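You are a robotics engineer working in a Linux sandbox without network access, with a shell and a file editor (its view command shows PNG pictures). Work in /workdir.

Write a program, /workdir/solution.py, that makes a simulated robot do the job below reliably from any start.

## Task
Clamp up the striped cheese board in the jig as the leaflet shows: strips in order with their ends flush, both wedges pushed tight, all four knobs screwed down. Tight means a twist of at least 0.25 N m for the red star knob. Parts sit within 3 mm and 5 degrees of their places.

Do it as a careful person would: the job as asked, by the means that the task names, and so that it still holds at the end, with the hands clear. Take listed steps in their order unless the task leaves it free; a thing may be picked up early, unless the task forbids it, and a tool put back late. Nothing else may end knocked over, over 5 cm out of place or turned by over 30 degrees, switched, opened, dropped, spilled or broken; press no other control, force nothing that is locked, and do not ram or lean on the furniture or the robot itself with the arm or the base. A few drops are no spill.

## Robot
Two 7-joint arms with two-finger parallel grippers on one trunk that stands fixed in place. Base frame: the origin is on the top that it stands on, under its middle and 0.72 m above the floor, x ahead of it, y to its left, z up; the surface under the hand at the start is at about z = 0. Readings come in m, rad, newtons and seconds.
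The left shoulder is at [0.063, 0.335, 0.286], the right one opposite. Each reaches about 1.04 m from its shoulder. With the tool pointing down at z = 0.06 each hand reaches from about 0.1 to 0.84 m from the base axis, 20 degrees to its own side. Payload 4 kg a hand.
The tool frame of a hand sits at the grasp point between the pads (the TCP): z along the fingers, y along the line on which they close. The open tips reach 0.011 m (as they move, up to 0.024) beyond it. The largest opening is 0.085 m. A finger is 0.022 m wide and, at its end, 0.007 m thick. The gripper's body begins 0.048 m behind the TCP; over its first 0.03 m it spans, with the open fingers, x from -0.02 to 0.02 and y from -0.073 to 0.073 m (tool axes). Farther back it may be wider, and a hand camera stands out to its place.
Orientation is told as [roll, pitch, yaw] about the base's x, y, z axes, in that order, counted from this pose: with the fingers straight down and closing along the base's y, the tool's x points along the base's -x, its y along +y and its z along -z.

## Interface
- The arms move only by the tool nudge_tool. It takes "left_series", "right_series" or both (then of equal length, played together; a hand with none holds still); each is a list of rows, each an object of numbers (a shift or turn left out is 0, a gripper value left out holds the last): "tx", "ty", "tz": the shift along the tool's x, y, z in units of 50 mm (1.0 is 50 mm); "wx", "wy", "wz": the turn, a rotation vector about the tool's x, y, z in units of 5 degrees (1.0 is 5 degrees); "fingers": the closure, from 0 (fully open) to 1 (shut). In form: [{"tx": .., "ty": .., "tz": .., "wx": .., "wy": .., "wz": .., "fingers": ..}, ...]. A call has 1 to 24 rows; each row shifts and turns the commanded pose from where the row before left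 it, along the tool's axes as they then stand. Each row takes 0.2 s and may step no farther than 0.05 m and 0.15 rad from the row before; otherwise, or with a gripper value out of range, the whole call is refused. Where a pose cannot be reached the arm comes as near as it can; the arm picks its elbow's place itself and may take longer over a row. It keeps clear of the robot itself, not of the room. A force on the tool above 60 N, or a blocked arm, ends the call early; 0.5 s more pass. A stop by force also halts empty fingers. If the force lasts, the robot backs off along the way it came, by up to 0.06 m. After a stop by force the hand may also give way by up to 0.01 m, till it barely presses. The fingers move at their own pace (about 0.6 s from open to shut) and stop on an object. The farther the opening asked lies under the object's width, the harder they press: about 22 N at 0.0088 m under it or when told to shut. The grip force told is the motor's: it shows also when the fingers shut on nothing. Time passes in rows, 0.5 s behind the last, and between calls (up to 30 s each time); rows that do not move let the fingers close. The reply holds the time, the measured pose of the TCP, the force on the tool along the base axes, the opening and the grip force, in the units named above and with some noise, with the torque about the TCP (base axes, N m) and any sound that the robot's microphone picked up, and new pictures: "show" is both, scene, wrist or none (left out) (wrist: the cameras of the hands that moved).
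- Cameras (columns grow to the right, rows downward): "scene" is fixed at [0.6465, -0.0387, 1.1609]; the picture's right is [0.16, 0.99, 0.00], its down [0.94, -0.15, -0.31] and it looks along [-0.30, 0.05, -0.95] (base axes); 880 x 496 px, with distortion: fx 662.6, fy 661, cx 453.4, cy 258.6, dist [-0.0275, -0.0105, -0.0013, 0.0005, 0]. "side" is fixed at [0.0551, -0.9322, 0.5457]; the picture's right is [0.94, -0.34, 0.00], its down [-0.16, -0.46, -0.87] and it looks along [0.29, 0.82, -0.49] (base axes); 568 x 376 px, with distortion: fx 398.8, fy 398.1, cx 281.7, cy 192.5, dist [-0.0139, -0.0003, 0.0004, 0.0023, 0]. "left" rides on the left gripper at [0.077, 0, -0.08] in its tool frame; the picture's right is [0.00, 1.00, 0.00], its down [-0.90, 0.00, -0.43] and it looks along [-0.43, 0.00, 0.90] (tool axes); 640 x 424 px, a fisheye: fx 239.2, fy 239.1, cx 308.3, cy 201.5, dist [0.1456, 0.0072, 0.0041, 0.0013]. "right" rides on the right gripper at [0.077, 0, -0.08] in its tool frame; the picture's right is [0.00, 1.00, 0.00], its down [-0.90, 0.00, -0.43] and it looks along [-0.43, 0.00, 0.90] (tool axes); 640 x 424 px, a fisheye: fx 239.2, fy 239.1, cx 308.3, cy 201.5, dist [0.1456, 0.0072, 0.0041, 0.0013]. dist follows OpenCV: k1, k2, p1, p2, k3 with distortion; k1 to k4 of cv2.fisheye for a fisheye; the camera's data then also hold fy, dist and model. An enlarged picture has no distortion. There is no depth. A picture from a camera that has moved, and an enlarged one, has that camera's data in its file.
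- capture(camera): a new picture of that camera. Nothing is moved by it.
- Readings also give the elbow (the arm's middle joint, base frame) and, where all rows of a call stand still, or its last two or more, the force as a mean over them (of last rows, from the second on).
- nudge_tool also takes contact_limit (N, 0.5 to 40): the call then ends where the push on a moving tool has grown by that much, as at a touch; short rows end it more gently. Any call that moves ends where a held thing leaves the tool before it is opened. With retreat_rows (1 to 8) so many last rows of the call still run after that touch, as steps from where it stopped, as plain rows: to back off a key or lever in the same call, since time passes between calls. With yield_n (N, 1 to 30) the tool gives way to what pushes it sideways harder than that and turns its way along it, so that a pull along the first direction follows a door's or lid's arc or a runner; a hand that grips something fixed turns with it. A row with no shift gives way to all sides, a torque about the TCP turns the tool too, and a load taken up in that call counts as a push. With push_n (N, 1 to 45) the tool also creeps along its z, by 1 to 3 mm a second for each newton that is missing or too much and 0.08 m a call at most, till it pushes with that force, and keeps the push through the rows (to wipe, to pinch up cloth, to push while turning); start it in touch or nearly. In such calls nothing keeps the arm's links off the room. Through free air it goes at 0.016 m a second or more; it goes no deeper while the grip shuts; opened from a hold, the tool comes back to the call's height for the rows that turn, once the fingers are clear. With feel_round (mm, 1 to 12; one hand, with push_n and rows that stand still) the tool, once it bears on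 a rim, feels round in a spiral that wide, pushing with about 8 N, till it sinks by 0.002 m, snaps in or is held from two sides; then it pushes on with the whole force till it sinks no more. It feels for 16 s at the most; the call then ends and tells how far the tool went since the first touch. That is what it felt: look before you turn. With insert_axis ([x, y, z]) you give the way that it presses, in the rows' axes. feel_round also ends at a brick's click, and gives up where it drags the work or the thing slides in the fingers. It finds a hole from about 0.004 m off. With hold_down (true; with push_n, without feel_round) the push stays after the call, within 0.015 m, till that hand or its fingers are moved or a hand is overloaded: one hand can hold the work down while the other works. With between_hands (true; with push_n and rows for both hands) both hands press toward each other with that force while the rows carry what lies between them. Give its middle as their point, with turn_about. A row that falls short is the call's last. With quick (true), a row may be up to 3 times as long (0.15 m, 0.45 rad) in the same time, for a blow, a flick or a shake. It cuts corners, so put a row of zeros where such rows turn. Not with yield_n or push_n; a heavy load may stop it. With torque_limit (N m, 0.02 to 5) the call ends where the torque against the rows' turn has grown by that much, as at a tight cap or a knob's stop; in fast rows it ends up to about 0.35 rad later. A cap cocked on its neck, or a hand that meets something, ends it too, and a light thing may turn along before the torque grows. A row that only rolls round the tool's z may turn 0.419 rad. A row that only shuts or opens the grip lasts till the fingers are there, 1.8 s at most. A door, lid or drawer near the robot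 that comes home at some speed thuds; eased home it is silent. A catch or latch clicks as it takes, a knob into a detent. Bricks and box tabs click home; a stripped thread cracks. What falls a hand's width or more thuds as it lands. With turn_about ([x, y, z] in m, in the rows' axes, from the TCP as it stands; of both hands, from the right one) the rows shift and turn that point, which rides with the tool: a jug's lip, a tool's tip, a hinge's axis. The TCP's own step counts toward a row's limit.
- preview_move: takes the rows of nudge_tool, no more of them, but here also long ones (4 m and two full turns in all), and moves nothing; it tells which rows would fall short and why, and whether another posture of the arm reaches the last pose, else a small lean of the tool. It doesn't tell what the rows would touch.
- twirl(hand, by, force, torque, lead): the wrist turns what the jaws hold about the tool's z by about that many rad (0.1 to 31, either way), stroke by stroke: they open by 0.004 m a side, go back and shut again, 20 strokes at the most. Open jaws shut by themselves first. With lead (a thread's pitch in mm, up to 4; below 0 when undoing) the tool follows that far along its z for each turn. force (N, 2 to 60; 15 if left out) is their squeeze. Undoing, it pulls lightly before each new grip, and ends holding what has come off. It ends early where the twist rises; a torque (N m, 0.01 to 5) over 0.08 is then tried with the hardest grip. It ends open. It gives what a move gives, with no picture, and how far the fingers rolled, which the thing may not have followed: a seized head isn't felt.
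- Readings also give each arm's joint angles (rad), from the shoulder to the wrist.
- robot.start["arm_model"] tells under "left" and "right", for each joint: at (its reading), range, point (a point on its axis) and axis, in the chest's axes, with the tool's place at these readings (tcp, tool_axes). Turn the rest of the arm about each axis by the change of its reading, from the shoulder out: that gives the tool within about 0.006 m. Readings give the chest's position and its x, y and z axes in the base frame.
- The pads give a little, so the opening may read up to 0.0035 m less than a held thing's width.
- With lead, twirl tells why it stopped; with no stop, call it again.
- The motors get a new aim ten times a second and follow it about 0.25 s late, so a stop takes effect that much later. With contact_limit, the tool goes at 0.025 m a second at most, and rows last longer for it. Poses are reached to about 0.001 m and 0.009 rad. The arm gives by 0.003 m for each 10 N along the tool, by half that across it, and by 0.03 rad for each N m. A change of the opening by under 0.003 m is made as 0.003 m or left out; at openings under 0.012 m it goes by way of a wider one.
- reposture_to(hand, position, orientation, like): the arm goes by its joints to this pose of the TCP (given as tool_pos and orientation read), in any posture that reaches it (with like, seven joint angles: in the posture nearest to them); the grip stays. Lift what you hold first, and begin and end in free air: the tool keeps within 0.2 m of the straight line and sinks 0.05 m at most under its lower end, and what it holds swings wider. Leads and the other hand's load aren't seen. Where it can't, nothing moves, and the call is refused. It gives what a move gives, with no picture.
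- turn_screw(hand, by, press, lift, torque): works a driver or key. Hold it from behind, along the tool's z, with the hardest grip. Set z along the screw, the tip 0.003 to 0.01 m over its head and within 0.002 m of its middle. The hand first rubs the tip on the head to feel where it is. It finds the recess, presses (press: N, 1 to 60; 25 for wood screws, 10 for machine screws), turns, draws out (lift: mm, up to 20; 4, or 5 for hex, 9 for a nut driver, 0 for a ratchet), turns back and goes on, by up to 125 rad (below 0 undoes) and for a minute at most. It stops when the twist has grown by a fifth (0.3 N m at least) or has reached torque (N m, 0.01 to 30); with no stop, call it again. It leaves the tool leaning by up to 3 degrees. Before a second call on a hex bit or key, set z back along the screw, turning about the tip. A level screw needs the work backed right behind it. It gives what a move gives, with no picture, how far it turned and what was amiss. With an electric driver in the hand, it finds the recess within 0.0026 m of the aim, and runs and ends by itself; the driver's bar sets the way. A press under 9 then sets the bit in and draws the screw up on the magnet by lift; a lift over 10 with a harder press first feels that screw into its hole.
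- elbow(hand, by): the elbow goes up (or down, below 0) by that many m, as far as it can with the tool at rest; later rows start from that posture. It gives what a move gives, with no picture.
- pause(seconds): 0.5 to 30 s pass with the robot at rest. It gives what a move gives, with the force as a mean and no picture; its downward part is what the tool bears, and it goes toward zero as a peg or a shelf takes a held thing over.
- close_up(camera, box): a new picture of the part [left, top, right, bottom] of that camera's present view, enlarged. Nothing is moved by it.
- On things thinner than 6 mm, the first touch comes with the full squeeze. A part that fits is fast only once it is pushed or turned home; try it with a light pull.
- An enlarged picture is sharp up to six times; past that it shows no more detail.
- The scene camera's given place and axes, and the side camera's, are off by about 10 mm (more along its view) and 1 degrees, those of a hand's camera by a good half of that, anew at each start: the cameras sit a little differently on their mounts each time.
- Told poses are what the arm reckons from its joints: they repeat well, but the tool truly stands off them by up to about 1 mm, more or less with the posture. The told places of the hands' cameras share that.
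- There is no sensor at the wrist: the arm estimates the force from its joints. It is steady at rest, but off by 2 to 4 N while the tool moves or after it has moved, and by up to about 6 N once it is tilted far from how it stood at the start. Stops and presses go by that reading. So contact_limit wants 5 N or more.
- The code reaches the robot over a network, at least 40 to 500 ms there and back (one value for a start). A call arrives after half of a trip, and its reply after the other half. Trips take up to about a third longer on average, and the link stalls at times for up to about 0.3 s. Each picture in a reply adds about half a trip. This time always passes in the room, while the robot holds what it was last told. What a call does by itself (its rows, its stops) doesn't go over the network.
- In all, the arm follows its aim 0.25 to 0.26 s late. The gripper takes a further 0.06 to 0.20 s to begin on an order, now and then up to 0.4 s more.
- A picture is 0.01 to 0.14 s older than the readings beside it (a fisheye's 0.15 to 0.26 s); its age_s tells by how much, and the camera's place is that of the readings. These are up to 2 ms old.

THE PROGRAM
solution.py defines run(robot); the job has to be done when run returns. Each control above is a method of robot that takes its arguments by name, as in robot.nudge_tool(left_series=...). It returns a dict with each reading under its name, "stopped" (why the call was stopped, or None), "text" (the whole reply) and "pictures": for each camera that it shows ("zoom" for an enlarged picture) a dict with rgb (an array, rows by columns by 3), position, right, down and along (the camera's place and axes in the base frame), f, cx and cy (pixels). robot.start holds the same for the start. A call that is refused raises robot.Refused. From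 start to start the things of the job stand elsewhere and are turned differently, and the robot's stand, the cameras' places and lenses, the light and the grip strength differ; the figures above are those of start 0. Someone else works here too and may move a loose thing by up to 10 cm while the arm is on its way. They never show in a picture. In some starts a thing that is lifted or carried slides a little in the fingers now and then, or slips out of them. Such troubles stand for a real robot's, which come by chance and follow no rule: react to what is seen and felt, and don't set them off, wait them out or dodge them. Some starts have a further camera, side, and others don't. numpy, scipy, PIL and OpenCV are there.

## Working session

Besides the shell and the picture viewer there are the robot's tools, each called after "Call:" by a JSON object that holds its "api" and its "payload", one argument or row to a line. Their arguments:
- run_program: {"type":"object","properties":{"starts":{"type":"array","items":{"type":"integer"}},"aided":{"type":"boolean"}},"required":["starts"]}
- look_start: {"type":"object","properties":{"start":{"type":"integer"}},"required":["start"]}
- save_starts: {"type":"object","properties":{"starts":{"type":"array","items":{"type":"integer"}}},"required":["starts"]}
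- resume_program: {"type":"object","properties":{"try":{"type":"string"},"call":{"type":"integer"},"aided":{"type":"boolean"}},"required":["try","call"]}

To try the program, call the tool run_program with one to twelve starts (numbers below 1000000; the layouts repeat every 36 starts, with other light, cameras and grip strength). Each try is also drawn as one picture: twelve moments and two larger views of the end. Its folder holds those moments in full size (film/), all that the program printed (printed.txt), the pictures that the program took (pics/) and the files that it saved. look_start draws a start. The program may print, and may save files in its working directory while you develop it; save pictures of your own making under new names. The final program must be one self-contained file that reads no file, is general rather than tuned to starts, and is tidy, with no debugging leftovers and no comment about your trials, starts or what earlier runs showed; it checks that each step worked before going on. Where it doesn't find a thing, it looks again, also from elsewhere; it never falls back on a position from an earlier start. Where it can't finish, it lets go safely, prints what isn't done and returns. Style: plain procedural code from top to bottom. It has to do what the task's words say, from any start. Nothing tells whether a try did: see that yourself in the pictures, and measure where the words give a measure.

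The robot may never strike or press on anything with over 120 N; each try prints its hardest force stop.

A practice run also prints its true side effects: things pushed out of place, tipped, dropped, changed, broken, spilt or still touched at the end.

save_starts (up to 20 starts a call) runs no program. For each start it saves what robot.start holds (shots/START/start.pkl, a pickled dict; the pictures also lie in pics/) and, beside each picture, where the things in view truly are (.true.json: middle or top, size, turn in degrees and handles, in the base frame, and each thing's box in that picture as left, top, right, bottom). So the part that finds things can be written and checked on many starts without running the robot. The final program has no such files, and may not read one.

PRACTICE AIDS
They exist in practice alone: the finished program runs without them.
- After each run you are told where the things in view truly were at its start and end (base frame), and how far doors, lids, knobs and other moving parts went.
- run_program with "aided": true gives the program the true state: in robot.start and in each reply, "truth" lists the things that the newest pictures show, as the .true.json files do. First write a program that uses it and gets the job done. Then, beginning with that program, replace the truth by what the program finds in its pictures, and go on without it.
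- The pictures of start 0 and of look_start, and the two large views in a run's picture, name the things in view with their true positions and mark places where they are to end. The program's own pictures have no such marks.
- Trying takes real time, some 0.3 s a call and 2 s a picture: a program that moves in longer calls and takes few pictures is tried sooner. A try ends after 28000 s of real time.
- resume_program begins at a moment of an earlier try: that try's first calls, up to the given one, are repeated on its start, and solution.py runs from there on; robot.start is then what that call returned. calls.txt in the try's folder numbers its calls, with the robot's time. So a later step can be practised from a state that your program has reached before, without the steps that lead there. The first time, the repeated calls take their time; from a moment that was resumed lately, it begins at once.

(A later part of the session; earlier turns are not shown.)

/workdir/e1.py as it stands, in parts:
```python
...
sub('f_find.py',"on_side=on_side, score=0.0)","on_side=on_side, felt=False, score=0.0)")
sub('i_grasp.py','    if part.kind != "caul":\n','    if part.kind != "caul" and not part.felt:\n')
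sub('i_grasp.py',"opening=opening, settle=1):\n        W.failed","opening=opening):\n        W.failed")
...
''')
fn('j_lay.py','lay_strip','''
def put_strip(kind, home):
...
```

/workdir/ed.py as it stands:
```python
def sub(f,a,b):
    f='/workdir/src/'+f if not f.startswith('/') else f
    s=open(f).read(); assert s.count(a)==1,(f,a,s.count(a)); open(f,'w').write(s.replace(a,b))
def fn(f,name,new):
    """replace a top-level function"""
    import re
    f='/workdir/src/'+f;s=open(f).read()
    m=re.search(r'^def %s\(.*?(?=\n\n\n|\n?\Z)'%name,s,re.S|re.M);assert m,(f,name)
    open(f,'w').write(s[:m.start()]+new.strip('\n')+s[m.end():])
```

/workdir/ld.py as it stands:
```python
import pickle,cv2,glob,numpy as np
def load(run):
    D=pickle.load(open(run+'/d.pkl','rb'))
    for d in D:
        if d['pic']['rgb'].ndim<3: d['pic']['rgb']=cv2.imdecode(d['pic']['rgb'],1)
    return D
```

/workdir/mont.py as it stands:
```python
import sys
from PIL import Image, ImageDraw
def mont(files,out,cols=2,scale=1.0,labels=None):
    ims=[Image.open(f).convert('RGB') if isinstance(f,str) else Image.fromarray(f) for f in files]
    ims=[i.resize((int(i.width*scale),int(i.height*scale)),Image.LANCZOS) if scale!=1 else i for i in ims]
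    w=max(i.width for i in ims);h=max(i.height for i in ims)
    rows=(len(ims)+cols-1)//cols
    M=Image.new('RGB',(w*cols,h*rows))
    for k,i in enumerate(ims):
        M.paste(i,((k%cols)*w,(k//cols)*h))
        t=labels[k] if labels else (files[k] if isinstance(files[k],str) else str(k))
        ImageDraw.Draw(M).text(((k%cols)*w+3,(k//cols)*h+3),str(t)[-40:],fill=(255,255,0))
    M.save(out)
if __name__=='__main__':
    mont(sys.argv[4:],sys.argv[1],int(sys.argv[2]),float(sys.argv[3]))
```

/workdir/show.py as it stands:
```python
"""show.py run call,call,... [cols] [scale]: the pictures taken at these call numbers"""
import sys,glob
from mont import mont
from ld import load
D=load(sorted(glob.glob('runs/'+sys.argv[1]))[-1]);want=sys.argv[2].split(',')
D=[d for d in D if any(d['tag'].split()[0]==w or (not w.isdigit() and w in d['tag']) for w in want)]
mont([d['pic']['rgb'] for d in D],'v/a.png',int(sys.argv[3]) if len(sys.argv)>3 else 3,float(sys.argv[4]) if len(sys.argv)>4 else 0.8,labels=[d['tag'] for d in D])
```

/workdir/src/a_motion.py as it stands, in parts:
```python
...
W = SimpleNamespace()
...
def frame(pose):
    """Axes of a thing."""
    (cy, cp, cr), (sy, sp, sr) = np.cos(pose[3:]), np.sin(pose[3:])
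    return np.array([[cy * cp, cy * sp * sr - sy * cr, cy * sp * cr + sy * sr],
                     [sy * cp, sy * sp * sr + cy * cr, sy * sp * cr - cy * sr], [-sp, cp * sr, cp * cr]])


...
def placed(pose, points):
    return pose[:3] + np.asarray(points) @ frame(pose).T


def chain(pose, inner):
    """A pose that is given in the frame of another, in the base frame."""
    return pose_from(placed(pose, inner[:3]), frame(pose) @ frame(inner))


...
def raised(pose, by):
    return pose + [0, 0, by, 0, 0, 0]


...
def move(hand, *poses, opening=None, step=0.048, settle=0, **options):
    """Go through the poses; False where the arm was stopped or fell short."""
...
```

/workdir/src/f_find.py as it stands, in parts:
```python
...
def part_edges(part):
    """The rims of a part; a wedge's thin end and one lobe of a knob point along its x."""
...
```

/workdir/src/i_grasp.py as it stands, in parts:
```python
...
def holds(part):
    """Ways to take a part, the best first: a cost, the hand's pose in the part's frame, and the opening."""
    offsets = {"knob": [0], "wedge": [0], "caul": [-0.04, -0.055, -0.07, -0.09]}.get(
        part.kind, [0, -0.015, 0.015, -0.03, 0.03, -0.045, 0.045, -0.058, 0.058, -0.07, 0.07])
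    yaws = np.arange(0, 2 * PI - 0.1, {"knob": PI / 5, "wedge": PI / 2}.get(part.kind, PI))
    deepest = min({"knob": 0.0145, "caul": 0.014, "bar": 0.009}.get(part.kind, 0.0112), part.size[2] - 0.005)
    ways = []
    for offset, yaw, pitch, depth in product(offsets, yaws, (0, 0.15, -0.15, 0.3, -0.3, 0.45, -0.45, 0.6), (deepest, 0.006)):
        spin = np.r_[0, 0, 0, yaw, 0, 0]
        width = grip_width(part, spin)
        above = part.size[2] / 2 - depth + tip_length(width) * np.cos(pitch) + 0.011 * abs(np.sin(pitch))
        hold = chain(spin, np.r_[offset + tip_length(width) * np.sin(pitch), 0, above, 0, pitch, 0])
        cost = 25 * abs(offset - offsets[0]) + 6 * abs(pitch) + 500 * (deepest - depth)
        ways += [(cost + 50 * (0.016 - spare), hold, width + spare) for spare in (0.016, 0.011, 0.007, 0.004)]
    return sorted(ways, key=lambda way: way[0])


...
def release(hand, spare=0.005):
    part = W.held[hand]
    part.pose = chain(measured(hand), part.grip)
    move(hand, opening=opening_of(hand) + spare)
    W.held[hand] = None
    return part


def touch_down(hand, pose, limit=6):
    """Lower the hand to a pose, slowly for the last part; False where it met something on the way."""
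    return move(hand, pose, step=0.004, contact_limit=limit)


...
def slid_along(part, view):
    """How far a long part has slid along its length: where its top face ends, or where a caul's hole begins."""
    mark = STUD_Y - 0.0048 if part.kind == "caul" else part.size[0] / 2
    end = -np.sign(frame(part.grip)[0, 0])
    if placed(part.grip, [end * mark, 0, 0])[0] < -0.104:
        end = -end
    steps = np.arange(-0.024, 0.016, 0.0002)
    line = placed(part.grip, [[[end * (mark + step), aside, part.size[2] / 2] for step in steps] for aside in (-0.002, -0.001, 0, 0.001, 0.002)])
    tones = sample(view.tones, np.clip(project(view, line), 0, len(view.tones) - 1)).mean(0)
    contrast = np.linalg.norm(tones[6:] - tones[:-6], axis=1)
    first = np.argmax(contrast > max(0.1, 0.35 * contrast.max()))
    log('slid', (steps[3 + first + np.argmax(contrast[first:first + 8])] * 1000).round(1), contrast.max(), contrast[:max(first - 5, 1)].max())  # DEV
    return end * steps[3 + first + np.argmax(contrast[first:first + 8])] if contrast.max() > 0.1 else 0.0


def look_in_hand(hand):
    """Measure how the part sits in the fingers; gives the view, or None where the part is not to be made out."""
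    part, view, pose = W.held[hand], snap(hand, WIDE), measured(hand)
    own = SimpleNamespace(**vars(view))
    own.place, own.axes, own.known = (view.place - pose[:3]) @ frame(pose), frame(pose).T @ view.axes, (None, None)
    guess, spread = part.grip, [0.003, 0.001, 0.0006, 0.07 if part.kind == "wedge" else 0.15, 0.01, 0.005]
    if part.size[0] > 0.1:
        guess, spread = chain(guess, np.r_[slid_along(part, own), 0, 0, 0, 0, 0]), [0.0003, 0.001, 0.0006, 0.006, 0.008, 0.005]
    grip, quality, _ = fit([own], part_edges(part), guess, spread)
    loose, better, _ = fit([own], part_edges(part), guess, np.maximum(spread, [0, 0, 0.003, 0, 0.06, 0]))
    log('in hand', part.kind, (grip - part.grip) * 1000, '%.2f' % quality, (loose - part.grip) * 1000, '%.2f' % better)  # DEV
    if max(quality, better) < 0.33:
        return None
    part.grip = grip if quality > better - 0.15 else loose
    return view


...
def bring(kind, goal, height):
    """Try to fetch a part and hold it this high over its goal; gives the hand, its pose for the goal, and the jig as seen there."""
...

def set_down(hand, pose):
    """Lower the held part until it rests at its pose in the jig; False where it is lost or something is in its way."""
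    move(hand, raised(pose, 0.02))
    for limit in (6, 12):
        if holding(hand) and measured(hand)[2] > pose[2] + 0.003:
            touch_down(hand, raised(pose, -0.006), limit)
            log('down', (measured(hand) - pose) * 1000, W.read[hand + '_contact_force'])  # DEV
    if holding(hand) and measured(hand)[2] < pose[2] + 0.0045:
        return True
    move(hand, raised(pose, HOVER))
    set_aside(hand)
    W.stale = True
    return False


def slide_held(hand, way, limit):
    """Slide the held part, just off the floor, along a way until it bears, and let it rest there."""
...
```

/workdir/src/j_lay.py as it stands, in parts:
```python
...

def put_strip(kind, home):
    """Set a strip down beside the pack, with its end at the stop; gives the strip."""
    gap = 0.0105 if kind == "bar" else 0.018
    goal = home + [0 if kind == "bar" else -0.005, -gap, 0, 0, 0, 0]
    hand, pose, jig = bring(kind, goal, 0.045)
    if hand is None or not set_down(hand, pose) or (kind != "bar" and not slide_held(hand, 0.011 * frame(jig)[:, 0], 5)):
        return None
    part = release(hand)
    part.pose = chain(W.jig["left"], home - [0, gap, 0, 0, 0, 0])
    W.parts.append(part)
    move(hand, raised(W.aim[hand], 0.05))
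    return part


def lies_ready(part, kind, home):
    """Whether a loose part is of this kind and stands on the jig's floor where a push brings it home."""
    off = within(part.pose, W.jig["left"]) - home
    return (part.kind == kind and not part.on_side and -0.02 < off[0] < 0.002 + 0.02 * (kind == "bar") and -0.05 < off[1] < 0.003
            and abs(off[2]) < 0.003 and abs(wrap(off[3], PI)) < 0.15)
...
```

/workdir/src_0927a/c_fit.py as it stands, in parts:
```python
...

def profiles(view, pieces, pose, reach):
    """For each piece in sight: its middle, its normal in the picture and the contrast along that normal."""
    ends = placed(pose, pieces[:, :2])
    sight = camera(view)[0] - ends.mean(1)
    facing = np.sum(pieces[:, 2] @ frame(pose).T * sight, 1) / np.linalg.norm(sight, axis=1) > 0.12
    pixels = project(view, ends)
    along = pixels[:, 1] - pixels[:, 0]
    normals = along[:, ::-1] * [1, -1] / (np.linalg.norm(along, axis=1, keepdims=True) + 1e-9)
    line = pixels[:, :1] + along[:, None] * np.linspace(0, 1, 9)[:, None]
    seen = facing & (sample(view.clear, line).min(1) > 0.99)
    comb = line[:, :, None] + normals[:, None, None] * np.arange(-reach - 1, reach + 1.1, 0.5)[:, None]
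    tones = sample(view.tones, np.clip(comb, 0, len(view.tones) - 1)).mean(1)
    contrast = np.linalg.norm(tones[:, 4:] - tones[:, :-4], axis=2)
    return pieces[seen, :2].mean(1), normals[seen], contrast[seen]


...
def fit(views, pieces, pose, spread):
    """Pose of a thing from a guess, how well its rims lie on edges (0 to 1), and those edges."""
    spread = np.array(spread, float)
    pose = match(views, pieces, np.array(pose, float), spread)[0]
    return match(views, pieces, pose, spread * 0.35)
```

```bash
cd /workdir && for s in 0 7 29; do echo "#### $s"; sed -n '/CHECKPOINT 10/,$p' runs/016_start$s/log.txt | grep -v "jig in view\|settled" | cut -c1-190 | head -24; done; echo "#### 1"; sed -n '/CHECKPOINT 10/,$p' runs/016_start1/log.txt | grep -v "jig in view\|settled" | cut -c1-190 | head -60
```

```text
#### 0
323 486s == CHECKPOINT 10 real 550 [-1.01 -0.09]
323 486s plan left walnut [ 0.339  0.436  0.015  3.118  0.    -0.003] hold [ 0.     0.     0.023  0.    -0.     0.   ] 0.03 cost 2.84 True
326 490s look walnut [ 1.136 -1.145 -0.525  1.718 -3.378  2.807] False 0.76
329 494s grip walnut 14.0 for 14.0 21.5 [-0.222 -0.083 -0.329 -4.764 -3.    -2.   ]
333 500s slid 0.2 1.2363377 0.040109698
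333 500s in hand walnut [-0.083  0.359 -0.314  0.706 -2.047 -0.073] 0.77 [-0.118  0.365 -1.809  0.852  3.715 -0.086] 0.81
335 503s down [ 0.224 -0.374 -0.743 -6.212 -0.047  1.928] [-0.1, -0.3, 1.7]
337 506s slid 11.0 [-0.8, -0.7, 0.9] False
340 509s push left [-0.    -0.095  0.032  1.571 -0.     0.   ] cost 1.97
345 518s pushed 16.2 of 22.0 [0.8, -2.2, -0.2] True
348 520s seen walnut [  0.  -55.9  27.5  -1.5   0.   -0.1] 0.36 0.84
348 520s NOT HOME walnut
348 520s == CHECKPOINT 10 real 591 [-1.   -0.09]
348 520s SURVEY
378 561s stock 10 of 12 min 0.5363406450180649 []
378 561s plan left walnut [ 0.404 -0.042  0.027  3.086 -0.    -0.009] hold [-0.058  0.     0.023  3.142 -0.     0.   ] 0.03 cost 2.22 False
378 561s push right [-0.093 -0.061  0.046 -1.627  0.12  -0.007] cost 5.58
383 591s pushed 57.8 of 59.0 [-1.1, 0.4, -0.8] False
385 594s == CHECKPOINT 10 real 682 [-0.02 -0.78]
385 594s plan right walnut [ 0.404 -0.042  0.027  3.086 -0.    -0.009] hold [-0.058  0.     0.023  3.142 -0.     0.   ] 0.03 cost 4.76 True
388 598s look walnut [ 0.8 -0.4 -0.1 12.4  7.2 14.8] False 0.73
391 602s grip walnut 14.0 for 14.0 21.9 [ 0.017 -0.454 -0.829  0.614  2.    -2.   ]
395 609s slid 1.0 0.42021805 0.0880163
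395 609s in hand walnut [1. 0. 0. 0. 0. 0.] 0.00 [1. 0. 0. 0. 0. 0.] 0.00
#### 7
355 551s == CHECKPOINT 10 real 632 [-0.01  0.23]
355 551s plan right walnut [ 0.294  0.185  0.007  0.001 -0.    -0.044] hold [-0.07   0.     0.022  0.    -0.     0.   ] 0.035 cost 5.32 False
355 551s push right [ 0.074  0.166  0.032  1.572 -0.     0.   ] cost 3.49
360 564s pushed 39.2 of 39.0 [1.2, -0.6, 0.5] False
362 566s == CHECKPOINT 10 real 649 [-0.01  0.25]
362 566s plan right walnut [ 0.294  0.185  0.007  0.001 -0.    -0.044] hold [-0.07   0.     0.022  0.    -0.     0.   ] 0.035 cost 5.32 False
366 576s look walnut [ 6.5  1.1  2.   3.2  8.9 44.6] True 0.54
369 580s grip walnut 19.1 for 19.0 30.0 [ 0.629  0.12  -0.197  1.74   3.     0.   ]
374 590s slid 8.4 1.1475713 0.10998054
374 590s in hand walnut [-8.4  0.   0.   0.   0.   0. ] 0.00 [-8.4  0.   0.   0.   0.   0. ] 0.00
374 590s aside right [ 0.21  -0.011  0.029 -1.571 -0.     0.   ]
380 603s == CHECKPOINT 10 real 684 [-0.01 -0.51]
380 603s plan right walnut [ 0.21  -0.081  0.008 -1.573  0.     0.   ] hold [ 0.     0.     0.022  0.    -0.     0.   ] 0.035 cost 3.29 False
383 606s look walnut [-0.1  1.8  2.5 -2.5 38.  -6.8] True 0.65
386 610s grip walnut 18.9 for 19.0 29.8 [-0.007  0.245 -0.095  0.91   2.     0.   ]
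391 617s slid -1.4 1.0726169 0.034516107
391 617s in hand walnut [ 1.45  -0.124 -0.716 -2.145 -6.452  0.023] 0.60 [  1.3  -0.2  -2.4  -1.6 -10.2  -0.1] 0.72
394 627s taken 0.014 [0.1, 0.0, -1.9]
402 640s slid -1.2 0.5020319 0.113925256
402 640s in hand walnut [-1.2 -0.   0.   0.   0.   0. ] 0.00 [-1.2 -0.   0.   0.   0.   0. ] 0.00
402 640s aside left [ 0.21  -0.047  0.032 -4.712 -0.     0.   ]
408 651s == CHECKPOINT 10 real 738 [-0.41 -0.04]
408 651s plan right walnut [ 0.21  -0.102  0.01  -1.567  0.     0.   ] hold [ 0.     0.     0.023  0.    -0.     0.   ] 0.03 cost 2.79 True
413 664s look walnut [ 0.7  0.2  2.7 -0.1 40.   2.4] False 0.68
#### 29
310 527s == CHECKPOINT 10 real 580 [-0.57  0.05]
310 527s plan left walnut [0.318 0.96  0.015 0.207 0.    0.016] hold [ 0.     0.     0.023  0.    -0.     0.   ] 0.03 cost 3.13 True
314 537s look walnut [  0.4  -0.2  -1.6   0.8  -3.8 -15.3] False 0.59
317 542s grip walnut 14.0 for 14.0 38.5 [ 0.112 -0.055 -0.329 -2.493 -2.    -2.   ]
319 547s STOP nudge_tool stopped in row 11 (left hand): the held thing left the tool; the commanded pose is now the measured one []
319 547s move ended left stopped in row 11 (left hand): the held thing left the tool; the commanded pose is now the measured one [ 0.344  0.448  0.095 -3.142  0.     0.   ] [ 0.33   0.731  0
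319 547s LOST walnut [ 0.33   0.731  0.107 -1.29   0.004  0.   ]
319 547s == CHECKPOINT 10 real 601 [0.38 0.05]
319 547s SURVEY
349 589s stock 10 of 13 min 0.4125603 [('walnut', array([0.321, 0.768, 0.007, 1.658, 0.   , 0.004]))]
349 589s plan left walnut [0.321 0.768 0.007 1.658 0.    0.004] hold [ 0.     0.     0.022  3.142 -0.     0.   ] 0.03 cost 3.82 False
352 602s look walnut [-0.093 -0.494 -0.696 -0.977 -2.122 -4.853] True 0.78
355 606s grip walnut 18.9 for 19.0 38.8 [-0.216 -0.254 -0.193  1.558 -2.    -2.   ]
357 610s STOP nudge_tool stopped in row 7 (left hand): the held thing left the tool; the commanded pose is now the measured one []
357 610s move ended left stopped in row 7 (left hand): the held thing left the tool; the commanded pose is now the measured one [ 0.4    0.016  0.216 -3.142  0.     0.   ] [ 0.353  0.462  0.
357 610s LOST walnut [ 0.353  0.462  0.152 -2.157  0.003 -0.002]
357 610s == CHECKPOINT 10 real 678 [0.05 0.05]
357 610s SURVEY
387 654s stock 9 of 11 min 0.4239214 [('walnut', array([0.347, 0.529, 0.044, 1.126, 0.   , 0.017]))]
387 654s plan left walnut [0.347 0.529 0.044 1.126 0.    0.017] hold [ 0.     0.     0.022  3.142 -0.     0.   ] 0.035 cost 3.34 False
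390 667s look walnut [ -0.3  -0.3  -1.1  -4.1  -1.5 -17.9] True 0.54
393 672s grip walnut 18.9 for 19.0 38.8 [ 0.291 -0.115 -0.094  3.473  3.     0.   ]
398 680s slid -1.4 1.4373018 0.05061336
398 680s in hand walnut [ 1.183  0.051 -0.304  1.096  4.18  -0.061] 0.80 [ 1.3  0.   0.1  1.2 25.5 -0. ] 0.82
#### 1
341 522s == CHECKPOINT 10 real 603 [-0.02 -0.08]
341 522s plan left walnut [ 0.251 -0.144  0.007  0.032  0.     0.015] hold [-0.03   0.     0.022  0.    -0.     0.   ] 0.035 cost 4.26 False
347 536s look walnut [ -1.5   0.5   1.6  -1.8  22.8 -15.1] True 0.71
350 540s grip walnut 18.9 for 19.0 38.5 [ 0.085 -0.26   0.006 -0.805 -1.     0.   ]
355 550s slid -1.6 0.4760928 0.019847171
355 550s in hand walnut [ 0.997 -0.644 -0.84   1.494 -3.165  0.148] 0.61 [ 1.4 -0.7 -6.7  1.8 63.1  0.1] 0.68
358 558s taken 0.014 [-0.1, -0.5, -0.6]
363 569s aside right [ 0.21  -0.023  0.032 -1.571 -0.    -0.   ]
369 580s == CHECKPOINT 10 real 670 [-0.1  -0.34]
369 580s plan right walnut [0.21  0.002 0.01  1.573 0.    0.   ] hold [ 0.     0.     0.023  3.142 -0.     0.   ] 0.03 cost 2.89 True
372 582s look walnut [ 1.266  0.869 -0.405  0.579 -6.937 -1.061] False 0.79
375 586s grip walnut 14.0 for 14.0 39.4 [ 0.339  0.147 -0.729  0.557 -0.    -4.   ]
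379 591s slid 0.2 1.3070838 0.047199417
379 591s in hand walnut [-0.374 -0.117 -0.382  0.316  4.557  0.115] 0.75 [-0.3 -0.1 -0.6 -0.3 19.7 -0. ] 0.79
381 594s down [ 0.2    0.098 -1.11   3.866 -4.557 -2.114] [0.6, -0.2, 1.0]
383 597s slid 11.1 [0.4, -0.1, -2.0] False
386 600s push right [-0.    -0.095  0.032  1.571 -0.     0.   ] cost 1.96
391 608s pushed 15.8 of 22.0 [-0.3, -1.7, -0.7] True
394 611s seen walnut [  0.1 -58.9  27.2 -50.6   1.1   0.5] 0.60 0.89
394 611s NOT HOME walnut
394 611s == CHECKPOINT 10 real 700 [-0.1   0.59]
394 611s SURVEY
424 651s stock 10 of 11 min 0.4639221512527018 []
424 651s plan left walnut [ 0.304 -0.036  0.027  3.089 -0.     0.011] hold [ 0.058 -0.     0.023  3.142 -0.     0.   ] 0.03 cost 1.89 False
424 651s push right [ 0.104 -0.071  0.045  1.517 -0.     0.   ] cost 3.46
429 679s pushed 59.2 of 59.0 [0.9, 0.0, -2.4] False
431 681s == CHECKPOINT 10 real 786 [-0.07  0.3 ]
431 681s plan right walnut [ 0.304 -0.036  0.027  3.089 -0.     0.011] hold [ 0.058 -0.     0.023  3.142 -0.     0.   ] 0.03 cost 4.34 True
435 690s look walnut [ -0.6  -0.6  -1.6   2.4   6.7 -11.3] False 0.78
438 694s grip walnut 14.0 for 14.0 39.0 [ 0.313 -0.228 -0.429 -1.427  2.     4.   ]
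443 703s slid 11.2 0.9283252 0.29290536
443 703s in hand walnut [-11.2   0.    0.    0.2   0.    0.1] 0.44 [-11.2   0.    0.2   0.2   1.6   0.1] 0.44
445 706s down [-0.042 -0.163 -0.32   2.367 -0.024  1.946] [1.1, 0.7, -0.8]
447 709s slid 11.4 [0.5, 1.2, -1.5] False
450 711s push right [-0.    -0.095  0.032  1.571 -0.     0.   ] cost 2.00
455 721s pushed 22.0 of 22.0 [-0.2, -1.7, -1.7] True
458 723s seen walnut [ -2.3 -54.7  27.3  -0.5   0.1   0.8] 0.72 0.96
458 723s push right [-0.098 -0.06   0.056  3.142  0.    -0.12 ] cost 4.16
463 732s pushed 6.3 of 7.3 [-0.5, -1.5, -2.0] True
466 734s seen walnut [  0.  -55.3  27.6   0.6   0.1   0. ] 0.55 0.98
466 734s == CHECKPOINT 11 real 842 [-0.07 -0.11]
466 734s plan right bar [ 0.397 -0.408  0.015  1.765  0.     0.231] hold [ 0.     0.     0.024  0.    -0.     0.   ] 0.034 cost 0.34 False
469 740s look bar [  0.2  -0.3  -2.1   0.  -54.2  21.2] False 0.74
472 744s grip bar 18.9 for 18.0 39.0 [-0.347  0.15   0.053 -1.907  4.     2.   ]
473 746s aside right [ 0.21  -0.099  0.033 -1.571 -0.     0.   ]
480 760s == CHECKPOINT 11 real 875 [-0.07 -0.43]
480 760s plan right bar [ 0.21  -0.099  0.01  -1.574  0.     0.   ] hold [ 0.     0.     0.024  0.    -0.     0.   ] 0.034 cost 0.28 False
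483 764s look bar [ 1.152 -0.249 -1.645 -2.604  4.973 -2.091] False 0.82
486 768s grip bar 18.1 for 18.0 38.9 [ 0.356  0.253  0.154  2.803 -2.    -2.   ]
487 769s aside right [ 0.21  -0.099  0.033 -1.571 -0.     0.   ]
493 778s == CHECKPOINT 11 real 901 [-0.07 -0.47]
493 778s plan right bar [ 0.21  -0.099  0.009 -1.574  0.     0.   ] hold [ 0.     0.     0.024  0.    -0.     0.   ] 0.034 cost 0.28 False
496 782s look bar [ 0.906 -0.077 -0.222 -1.337  1.204  2.824] False 0.81
499 786s grip bar 18.1 for 18.0 38.5 [ 0.148  0.433 -0.347  1.377 -2.    -2.   ]
500 787s aside right [ 0.21  -0.099  0.033 -1.571 -0.     0.   ]
506 796s == CHECKPOINT 11 real 927 [-0.07 -0.5 ]
506 796s plan right bar [ 0.21  -0.098  0.009 -1.574  0.     0.   ] hold [ 0.     0.     0.024  0.    -0.     0.   ] 0.034 cost 0.28 False
509 800s look bar [ 1.1 -0.3  0.3 -0.4  3.9 -8.9] False 0.80
512 804s grip bar 18.1 for 18.0 38.9 [-0.144  0.049 -0.146  2.409 -2.    -2.   ]
513 805s aside right [ 0.21  -0.099  0.033 -1.571 -0.     0.   ]
```

```bash
cd /workdir && grep -h "LOST\|STOP\|taken\|BLOCKED\|REFUSED\|no route\|move ended\|NOT HOME\|stock" runs/016_*/log.txt | cut -c1-200; grep -c " grip " runs/016*/log.txt; grep -h pushed runs/016*/log.txt | awk '{print $4,$6,$NF}' | tr '\n' ';'
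```

```text
63 108s stock 20 of 20 min 0.3786294279059627 []
348 520s NOT HOME walnut
378 561s stock 10 of 12 min 0.5363406450180649 []
426 650s NOT HOME walnut
456 696s stock 10 of 13 min 0.45694696832318143 []
488 761s NOT HOME walnut
518 801s stock 10 of 11 min 0.46677652089564226 []
63 110s stock 20 of 20 min 0.47289439067433214 [('walnut', array([ 0.251, -0.144,  0.007,  0.032,  0.   ,  0.015]))]
358 558s taken 0.014 [-0.1, -0.5, -0.6]
394 611s NOT HOME walnut
424 651s stock 10 of 11 min 0.4639221512527018 []
55 108s stock 18 of 18 min 0.38747978 []
319 547s STOP nudge_tool stopped in row 11 (left hand): the held thing left the tool; the commanded pose is now the measured one []
319 547s move ended left stopped in row 11 (left hand): the held thing left the tool; the commanded pose is now the measured one [ 0.344  0.448  0.095 -3.142  0.     0.   ] [ 0.33   0.731  0.107 -1.29
319 547s LOST walnut [ 0.33   0.731  0.107 -1.29   0.004  0.   ]
349 589s stock 10 of 13 min 0.4125603 [('walnut', array([0.321, 0.768, 0.007, 1.658, 0.   , 0.004]))]
357 610s STOP nudge_tool stopped in row 7 (left hand): the held thing left the tool; the commanded pose is now the measured one []
357 610s move ended left stopped in row 7 (left hand): the held thing left the tool; the commanded pose is now the measured one [ 0.4    0.016  0.216 -3.142  0.     0.   ] [ 0.353  0.462  0.152 -2.157
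357 610s LOST walnut [ 0.353  0.462  0.152 -2.157  0.003 -0.002]
387 654s stock 9 of 11 min 0.4239214 [('walnut', array([0.347, 0.529, 0.044, 1.126, 0.   , 0.017]))]
401 690s taken 0.014 [1.6, -2.9, -2.8]
421 733s STOP nudge_tool stopped in row 4 (left hand): the held thing left the tool; the commanded pose is now the measured one []
421 733s move ended left stopped in row 4 (left hand): the held thing left the tool; the commanded pose is now the measured one [ 0.47   0.08   0.112 -5.5    0.     0.   ] [ 0.469  0.081  0.107 -5.501
421 733s LOST walnut [ 0.469  0.081  0.107 -5.501  0.001  0.002]
451 779s stock 9 of 10 min 0.4713687 []
492 859s NOT HOME walnut
522 904s stock 9 of 11 min 0.4026073 []
63 116s stock 20 of 20 min 0.44518688 [('maple', array([ 0.323, -0.157,  0.014,  3.01 ,  0.   ,  0.003])), ('walnut', array([ 0.324,  0.185,  0.007,  0.001,  0.   , -0.044]))]
394 627s taken 0.014 [0.1, 0.0, -1.9]
435 695s NOT HOME walnut
465 739s stock 10 of 11 min 0.5044659680551024 []
513 836s NOT HOME walnut
runs/016_start0/log.txt:14
runs/016_start1/log.txt:21
runs/016_start29/log.txt:16
runs/016_start7/log.txt:17
22.7 22.0 True;21.3 22.0 True;21.5 22.0 True;21.6 22.0 True;22.5 22.0 True;21.4 22.0 True;21.7 22.0 True;21.8 22.0 True;23.1 22.0 True;22.9 22.0 True;16.2 22.0 True;57.8 59.0 False;15.6 22.0 True;39.6 39.0 False;15.6 22.0 True;58.3 59.0 False;21.1 22.0 True;21.7 22.0 True;21.8 22.0 True;20.9 22.0 True;21.2 22.0 True;21.2 22.0 True;22.1 22.0 True;21.2 22.0 True;22.1 22.0 True;22.2 22.0 True;15.8 22.0 True;59.2 59.0 False;22.0 22.0 True;6.3 7.3 True;21.7 22.0 True;21.6 22.0 True;21.6 22.0 True;21.7 22.0 True;21.7 22.0 True;21.9 22.0 True;21.8 22.0 True;21.8 22.0 True;21.9 22.0 True;22.1 22.0 True;15.6 22.0 True;59.5 59.0 False;22.6 22.0 True;22.8 22.0 True;22.9 22.0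 True;22.8 22.0 True;21.8 22.0 True;21.8 22.0 True;23.1 22.0 True;23.1 22.0 True;21.9 22.0 True;22.3 22.0 True;39.2 39.0 False;16.0 22.0 True;58.1 59.0 False;15.9 22.0 True;
```

```bash
cd /workdir && python - <<'EOF'
import glob
from mont import mont
from ld import load
out=[];lab=[]
for run,w in (('016_start1',['443','355']),('016_start0',['395']),('016_start7',['374','402','391'])):
    D=load('runs/'+run)
    for d in D:
        if d['tag'].split()[0] in w: out.append(d['pic']['rgb']);lab.append(run[4:]+' '+d['tag'])
mont(out,'v/a.png',3,0.75,labels=lab)
EOF
```

```text
(no output)
```

View /workdir/v/a.png

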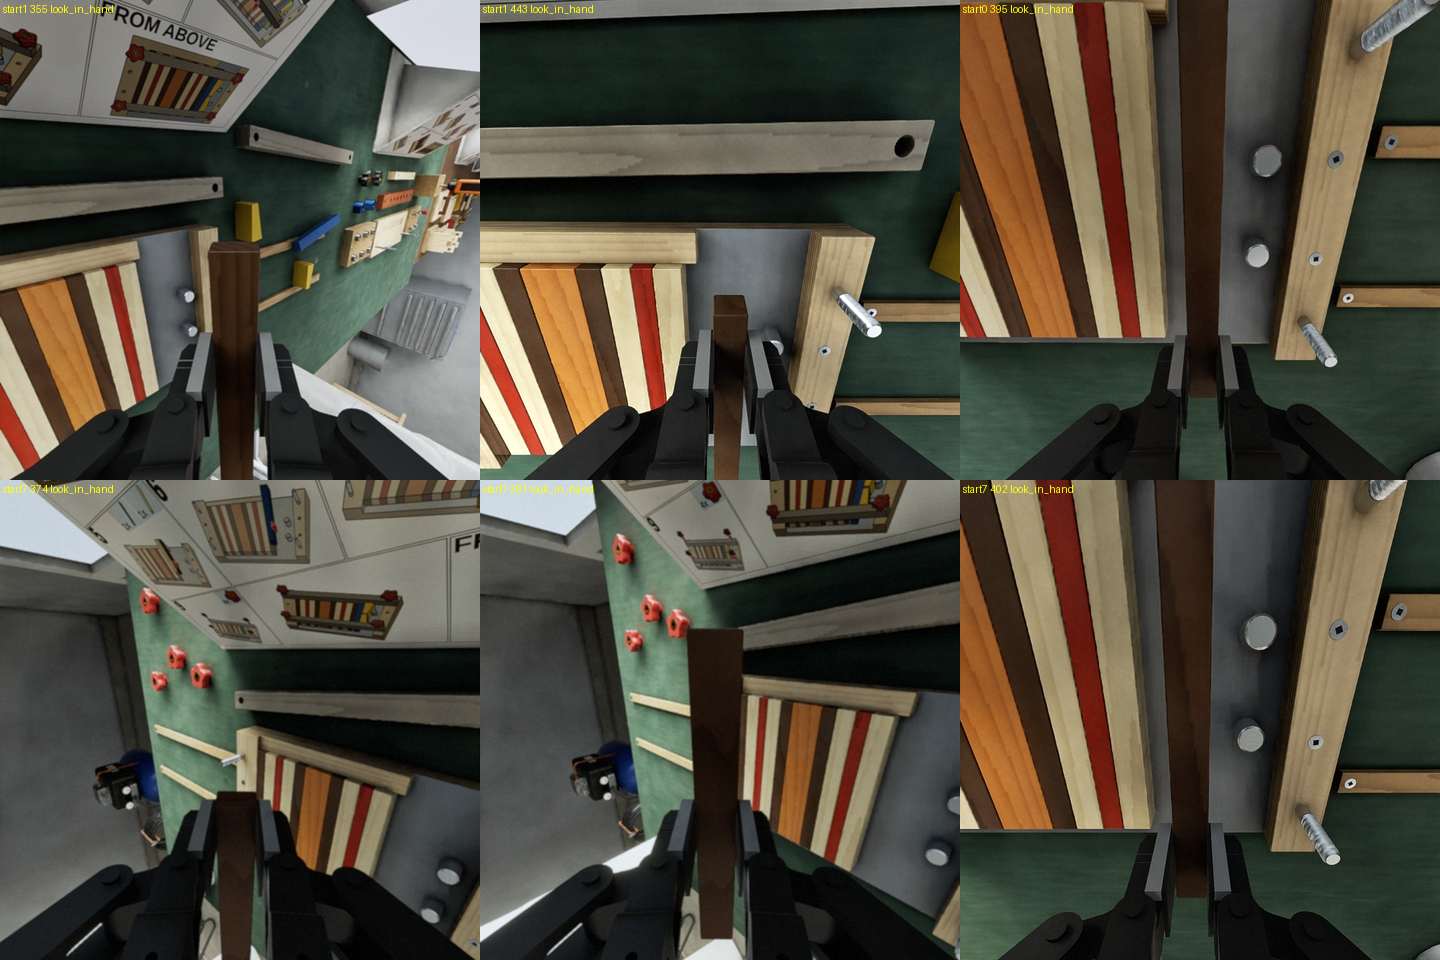

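```bash
cd /workdir && cat > e2.py <<'EOF'
from ed import *
sub('i_grasp.py',"""    if placed(part.grip, [end * mark, 0, 0])[0] < -0.104:
        end = -end
""","""    ahead = placed(part.grip, [end * mark, 0, 0])[0]
    if ahead > -0.064 and part.kind != "caul":
        return 0.0
    if ahead < -0.104:
        end = -end
""")
sub('i_grasp.py',"cost = 25 * abs(offset - offsets[0]) + ","cost = 25 * abs(offset - offsets[0]) + 0.5 * (offset < -0.02) + ")
sub('i_grasp.py',"""    grip, quality, _ = fit([own], part_edges(part), guess, spread)
    loose, better, _ = fit([own], part_edges(part), guess,""","""    pieces = halved(part_edges(part))
    grip, quality, _ = fit([own], pieces, guess, spread)
    loose, better, _ = fit([own], pieces, guess,""")
sub('c_fit.py','def profiles(','''def halved(pieces):
    middles = pieces[:, :2].mean(1)
    return np.concatenate([np.stack([pieces[:, k], middles, pieces[:, 2]], 1) for k in (0, 1)])


def profiles(''')
sub('i_grasp.py','def set_down(hand, pose):','def set_down(hand, pose, beyond=0.006):')
sub('i_grasp.py','            touch_down(hand, raised(pose, -0.006), limit)','            touch_down(hand, raised(pose, -beyond), limit)')
fn('j_lay.py','put_strip','''
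def put_strip(kind, home):
    """Set a strip down beside the pack, with its end at the stop where that reaches so far; gives the strip."""
    if kind == "bar":
        goal = home + [0, -0.0105, 0.0045, 0, 0, 0]
    else:
        goal = home + [-0.005 if home[1] > -0.045 else -0.003, -0.018, 0, 0, 0, 0]
    hand, pose, jig = bring(kind, goal, 0.045)
    if hand is None or not set_down(hand, pose, 0.0 if kind == "bar" else 0.006):
        return None
    if home[1] > -0.045 and not slide_held(hand, 0.011 * frame(jig)[:, 0], 5):
        return None
    part = release(hand)
    part.pose = chain(W.jig["left"], np.r_[0, goal[1], home[2:]])
    W.parts.append(part)
    move(hand, raised(W.aim[hand], 0.05))
    return part
''')
EOF
python e2.py && python build.py 14 runs/016_start1/state_466.pkl
```

```text
1588 lines
```

Call:
{"api": "resume_program", "payload": {
  "try": "016_start1",
  "call": 466
}}

```text
start 1: the program ran to its end; ended at 829 s after 70 calls; force stops 0; side effects: none; picture: runs/017_start1/film.png
truly, at the start (base frame, m): walnut strip middle [0.344, 0.348, 0.016], turned -86.0 degrees; maple strip middle [0.171, -0.431, 0.01], turned 105.0 degrees; padauk strip middle [0.25, 0.3, 0.014], turned 86.0 degrees; maple strip middle [0.469, -0.424, 0.01], turned 174.0 degrees; walnut strip middle [0.335, 0.47, 0.016], turned -87.0 degrees; cherry strip middle [0.267, -0.253, 0.015], turned 117.0 degrees; walnut strip middle [0.223, 0.203, 0.013], turned 90.0 degrees; maple strip middle [0.328, 0.401, 0.016], turned -86.0 degrees; padauk strip middle [0.622, -0.339, 0.01], turned -149.0 degrees; maple strip middle [0.321, 0.258, 0.016], turned -91.0 degrees; walnut strip middle [0.25, -0.144, 0.007], turned 94.0 degrees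; pressure bar middle [0.396, -0.407, 0.014], turned -168.0 degrees; yellow wedge middle [0.316, -0.364, 0.016], turned 87.0 degrees; clamping caul middle [0.485, -0.004, 0.012], turned -89.0 degrees; yellow wedge middle [0.441, -0.203, 0.016], turned -83.0 degrees; clamping caul middle [0.536, -0.345, 0.012], turned -93.0 degrees
truly, at the end (base frame, m): walnut strip middle [0.348, 0.125, 0.028], turned -90.0 degrees; maple strip middle [0.348, -0.018, 0.028], turned 90.0 degrees; padauk strip middle [0.348, -0.004, 0.028], turned 90.0 degrees; maple strip middle [0.348, 0.11, 0.028], turned -90.0 degrees; walnut strip middle [0.348, 0.068, 0.028], turned -90.0 degrees; cherry strip middle [0.348, 0.046, 0.028], turned -90.0 degrees; walnut strip middle [0.348, 0.024, 0.028], turned -90.0 degrees; maple strip middle [0.348, 0.083, 0.028], turned -90.0 degrees; padauk strip middle [0.348, 0.096, 0.028], turned -90.0 degrees; maple strip middle [0.348, 0.009, 0.028], turned -90.0 degrees; walnut strip middle [0.348, -0.033, 0.028], turned -90.0 degrees; pressure bar middle [0.357, -0.049, 0.027], turned -91.0 degrees; yellow wedge middle [0.391, -0.069, 0.034], turned 87.0 degrees; clamping caul middle [0.485, -0.004, 0.012], turned -89.0 degrees; yellow wedge middle [0.34, -0.066, 0.034], turned -86.0 degrees; clamping caul middle [0.536, -0.345, 0.012], turned -93.0 degrees
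Stopped: a wedge could not be pushed
14 parts 2 surveys
time 829 real 839
```

```bash
cd /workdir && cat runs/017_start1/log.txt | grep -v "jig in view\|settled" | cut -c1-190; python show.py 017_start1 lay_strip,look_in_hand,check_wedge,make_flush 4 0.56
```

```text
466 734s == CHECKPOINT 11 real 712 [-0.07 -0.11]
466 734s plan right bar [ 0.397 -0.408  0.015  1.765  0.     0.231] hold [ 0.     0.     0.024  0.    -0.     0.   ] 0.034 cost 3.91 True
469 738s look bar [  0.   -0.1  -1.9   0.3 -53.5  18.1] False 0.73
472 743s grip bar 18.9 for 18.0 39.5 [-0.231  0.398  0.353 -2.318  0.     2.   ]
476 748s slid 1.0 1.3234884 0.02729014
476 748s in hand bar [ -1.3  -0.5  -1.4   2.5 -15.5  -0.3] 0.60 [ -1.3  -0.6  -1.4  -2.  -55.4   0.3] 0.73
478 751s down [-0.763  0.162  0.259  0.559  1.514  1.769] [0.0, 1.2, -0.5]
480 753s push right [-0.    -0.105  0.032  1.571 -0.     0.   ] cost 1.98
485 762s pushed 14.9 of 14.5 [1.3, -2.1, -2.0] True
488 764s seen bar [ -1.1 -71.1  26.8  -0.5   0.    0.5] 0.76 1.00
488 764s == CHECKPOINT 12 real 752 [-0.07  0.47]
488 764s plan right wedge [ 0.443 -0.203  0.016  0.12   0.    -0.002] hold [ 0.     0.     0.029  3.142 -0.     0.   ] 0.0345 cost 1.86 True
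491 769s look wedge [0.716 0.609 0.996 2.66  1.893 0.233] False 0.68
494 773s grip wedge 18.1 for 18.5 38.7 [ 0.114  0.203 -0.121 -0.325  2.    -2.   ]
498 777s in hand wedge [-0.2 -0.   0.1 -0.8 -9.2  0. ] 0.78 [ -0.1  -0.    0.1  -0.6 -10.7   0. ] 0.78
500 780s down [-0.59  -0.213 -0.31   0.685  0.237  1.986] [-0.9, 0.9, -0.4]
502 784s slid 23.5 [-0.3, -0.1, -1.7] False
506 788s seen wedge [-32.  -88.7  34.1  92.7   8.7   0.4] 0.64 1.00
506 788s == CHECKPOINT 13 real 783 [-0.07  0.  ]
506 788s plan right wedge [ 0.318 -0.364  0.016  3.088  0.    -0.006] hold [ 0.     0.     0.029  0.    -0.     0.   ] 0.0345 cost 2.10 True
509 791s look wedge [ 0.3 -0.   1.   6.9 21.2  6.4] False 0.80
512 795s grip wedge 18.9 for 18.5 38.1 [ 0.364 -0.413  0.279 -5.494  2.    -3.   ]
516 800s in hand wedge [-0.  -0.  -0.7 -7.4 -1.1 -0.2] 0.73 [ 0.   0.  -0.6 -7.9 21.1 -0. ] 0.75
518 804s down [ 0.402  0.088 -0.445  1.414 -0.061 -3.158] [-1.5, 0.8, -0.2]
520 808s slid 24.0 [0.6, 1.7, -2.0] False
524 810s seen wedge [  30.6  -88.7   34.3 3060.6   -4.4   -0.5] 0.76 1.00
524 810s push right [-0.074 -0.094  0.054  3.142 -0.005 -0.085] cost 4.35
529 819s pushed 29.0 of 24.0 [-12.5, 0.4, 0.0] False
532 821s seen wedge [-29.8 -86.2  34.  137.5  -1.2  -1.1] 0.23 0.61
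```

View /workdir/v/a.png

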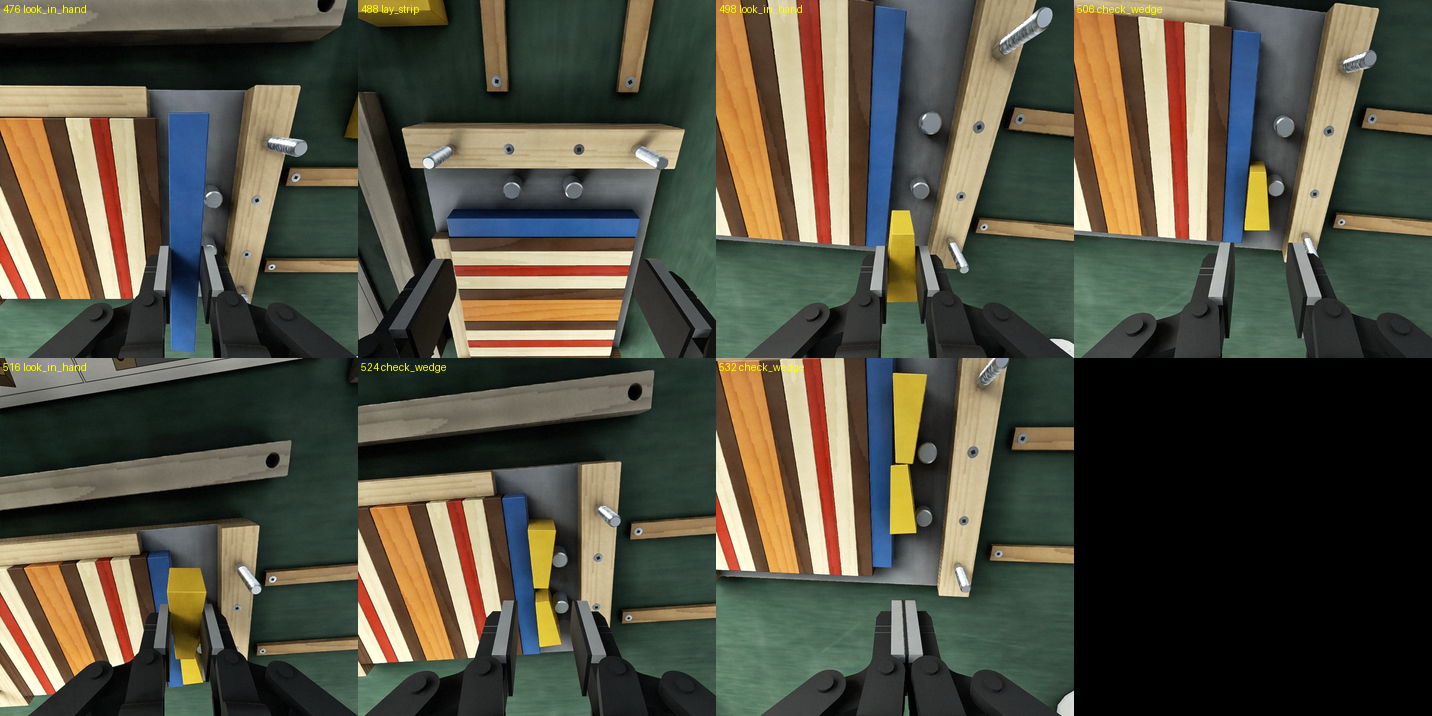

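```bash
cd /workdir && ls runs/017_start1/film start0/pics v | head -70; python -c "
from PIL import Image
im=Image.open('runs/017_start1/film.png');print(im.size)"
```

```text
runs/017_start1/film:
00_0s.png
01_44s.png
02_70s.png
03_110s.png
04_157s.png
05_196s.png
06_272s.png
07_337s.png
08_466s.png
09_641s.png
10_714s.png
11_829s.png

start0/pics:
000_left.json
000_left.png
000_right.json
000_right.png
000_scene.json
000_scene.png
000_side.json
000_side.png

v:
a.png
b.png
f0.txt
f1.txt
(1280, 1000)
```

View /workdir/runs/017_start1/film.png

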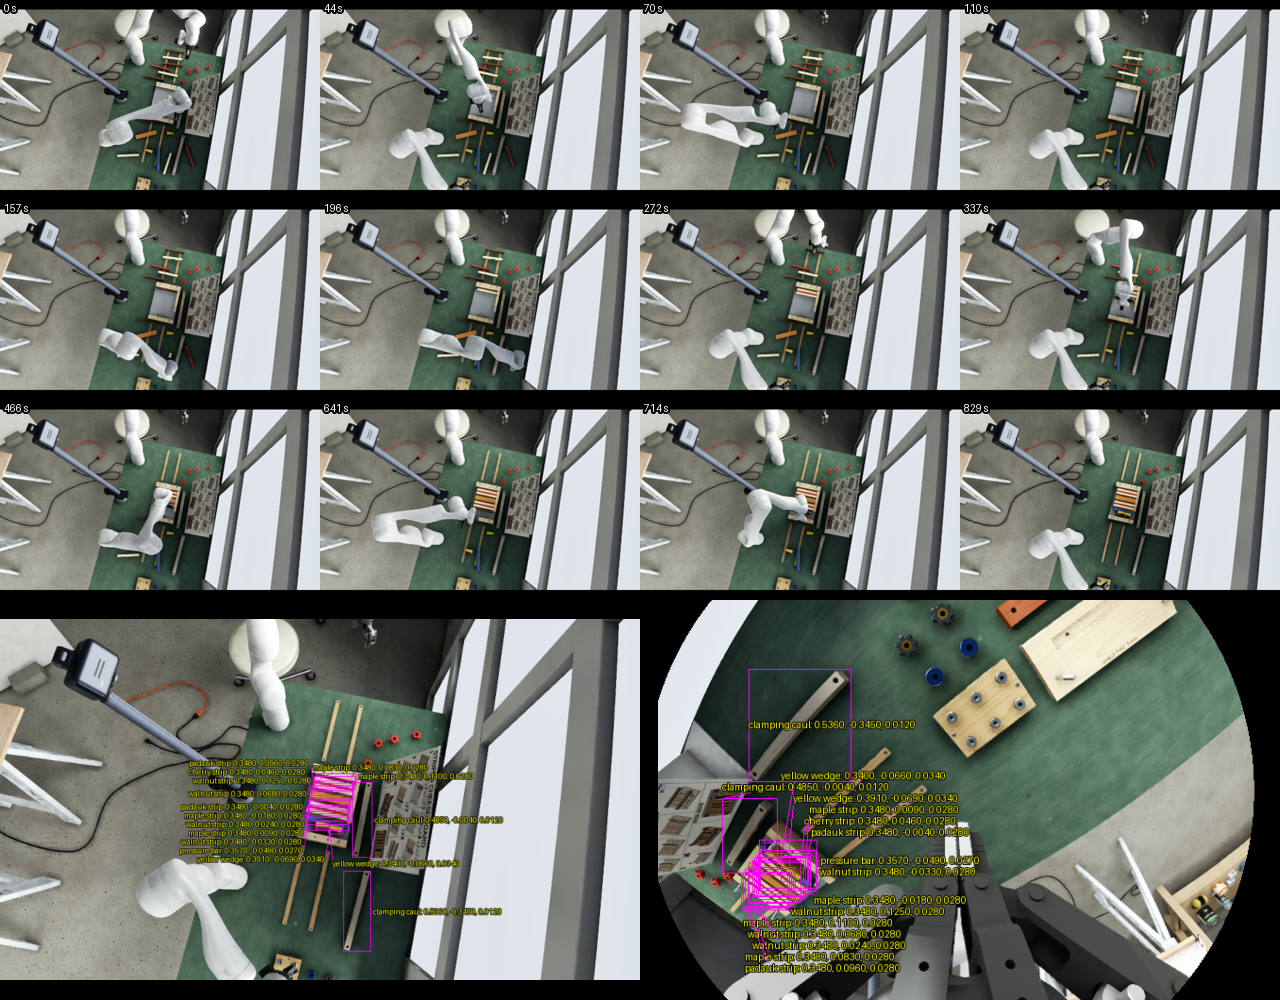

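```bash
cd /workdir && ls . runs old | tr '\n' ' '; ls runs/001*/pics runs/002*/pics | head -40
```

```text
.: C.pkl J.pkl ba.py base.py build.py e0.npy e1.npy e1.py e2.py ed.py exp.py exp_body.py fake.py knobs.pkl ld.py lib.py mont.py mot.py old pics plot_layout.py runs sh.py shots show.py solution.py src src_0927a start0 t.py t2.py t3.py t4.py t5.py tr.py v  old: tab.py x_survey.py  runs: 003_start0 004_start0 005_start0 006_start0 007_start0 008_start0 009_start0 010_start0 010_start2 010_start29 011_start1 011_start12 011_start16 011_start17 011_start19 011_start26 011_start28 011_start34 011_start4 011_start7 011_start8 011_start9 012_start0 013_start0 013_start1 013_start29 013_start7 014_start7 015_start7 016_start0 016_start1 016_start29 016_start7 017_start1 ls: cannot access 'runs/001*/pics': No such file or directory
ls: cannot access 'runs/002*/pics': No such file or directory
```

```bash
cd /workdir && for r in 003 004 005; do ls runs/${r}_start0 runs/${r}_start0/pics | tr '\n' ' '; echo; done; ls pics | head -30 | tr '\n' ' '
```

```text
runs/003_start0: calls.txt film film.png pics printed.txt solution.py  runs/003_start0/pics: 000_left.json 000_left.png 000_right.json 000_right.png 000_scene.json 000_scene.png 000_side.json 000_side.png 001_zoom.json 001_zoom.png 002_zoom.json 002_zoom.png 003_zoom.json 003_zoom.png 004_zoom.json 004_zoom.png 005_zoom.json 005_zoom.png 
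runs/004_start0: calls.txt film film.png pics printed.txt solution.py  runs/004_start0/pics: 000_left.json 000_left.png 000_right.json 000_right.png 000_scene.json 000_scene.png 000_side.json 000_side.png 001_right.json 001_right.png 002_zoom.json 002_zoom.png 003_zoom.json 003_zoom.png 004_zoom.json 004_zoom.png 005_zoom.json 005_zoom.png 006_zoom.json 006_zoom.png 007_zoom.json 007_zoom.png 008_right.json 008_right.png 009_right.json 009_right.png 011_zoom.json 011_zoom.png 
runs/005_start0: calls.txt d1.pkl film film.png pics printed.txt solution.py  runs/005_start0/pics: 000_left.json 000_left.png 000_right.json 000_right.png 000_scene.json 000_scene.png 000_side.json 000_side.png 003_zoom.json 003_zoom.png 007_zoom.json 007_zoom.png 010_zoom.json 010_zoom.png 014_zoom.json 014_zoom.png 017_zoom.json 017_zoom.png 022_zoom.json 022_zoom.png 026_zoom.json 026_zoom.png 029_zoom.json 029_zoom.png 033_zoom.json 033_zoom.png 036_zoom.json 036_zoom.png 040_zoom.json 040_zoom.png 043_zoom.json 043_zoom.png 047_zoom.json 047_zoom.png 
```

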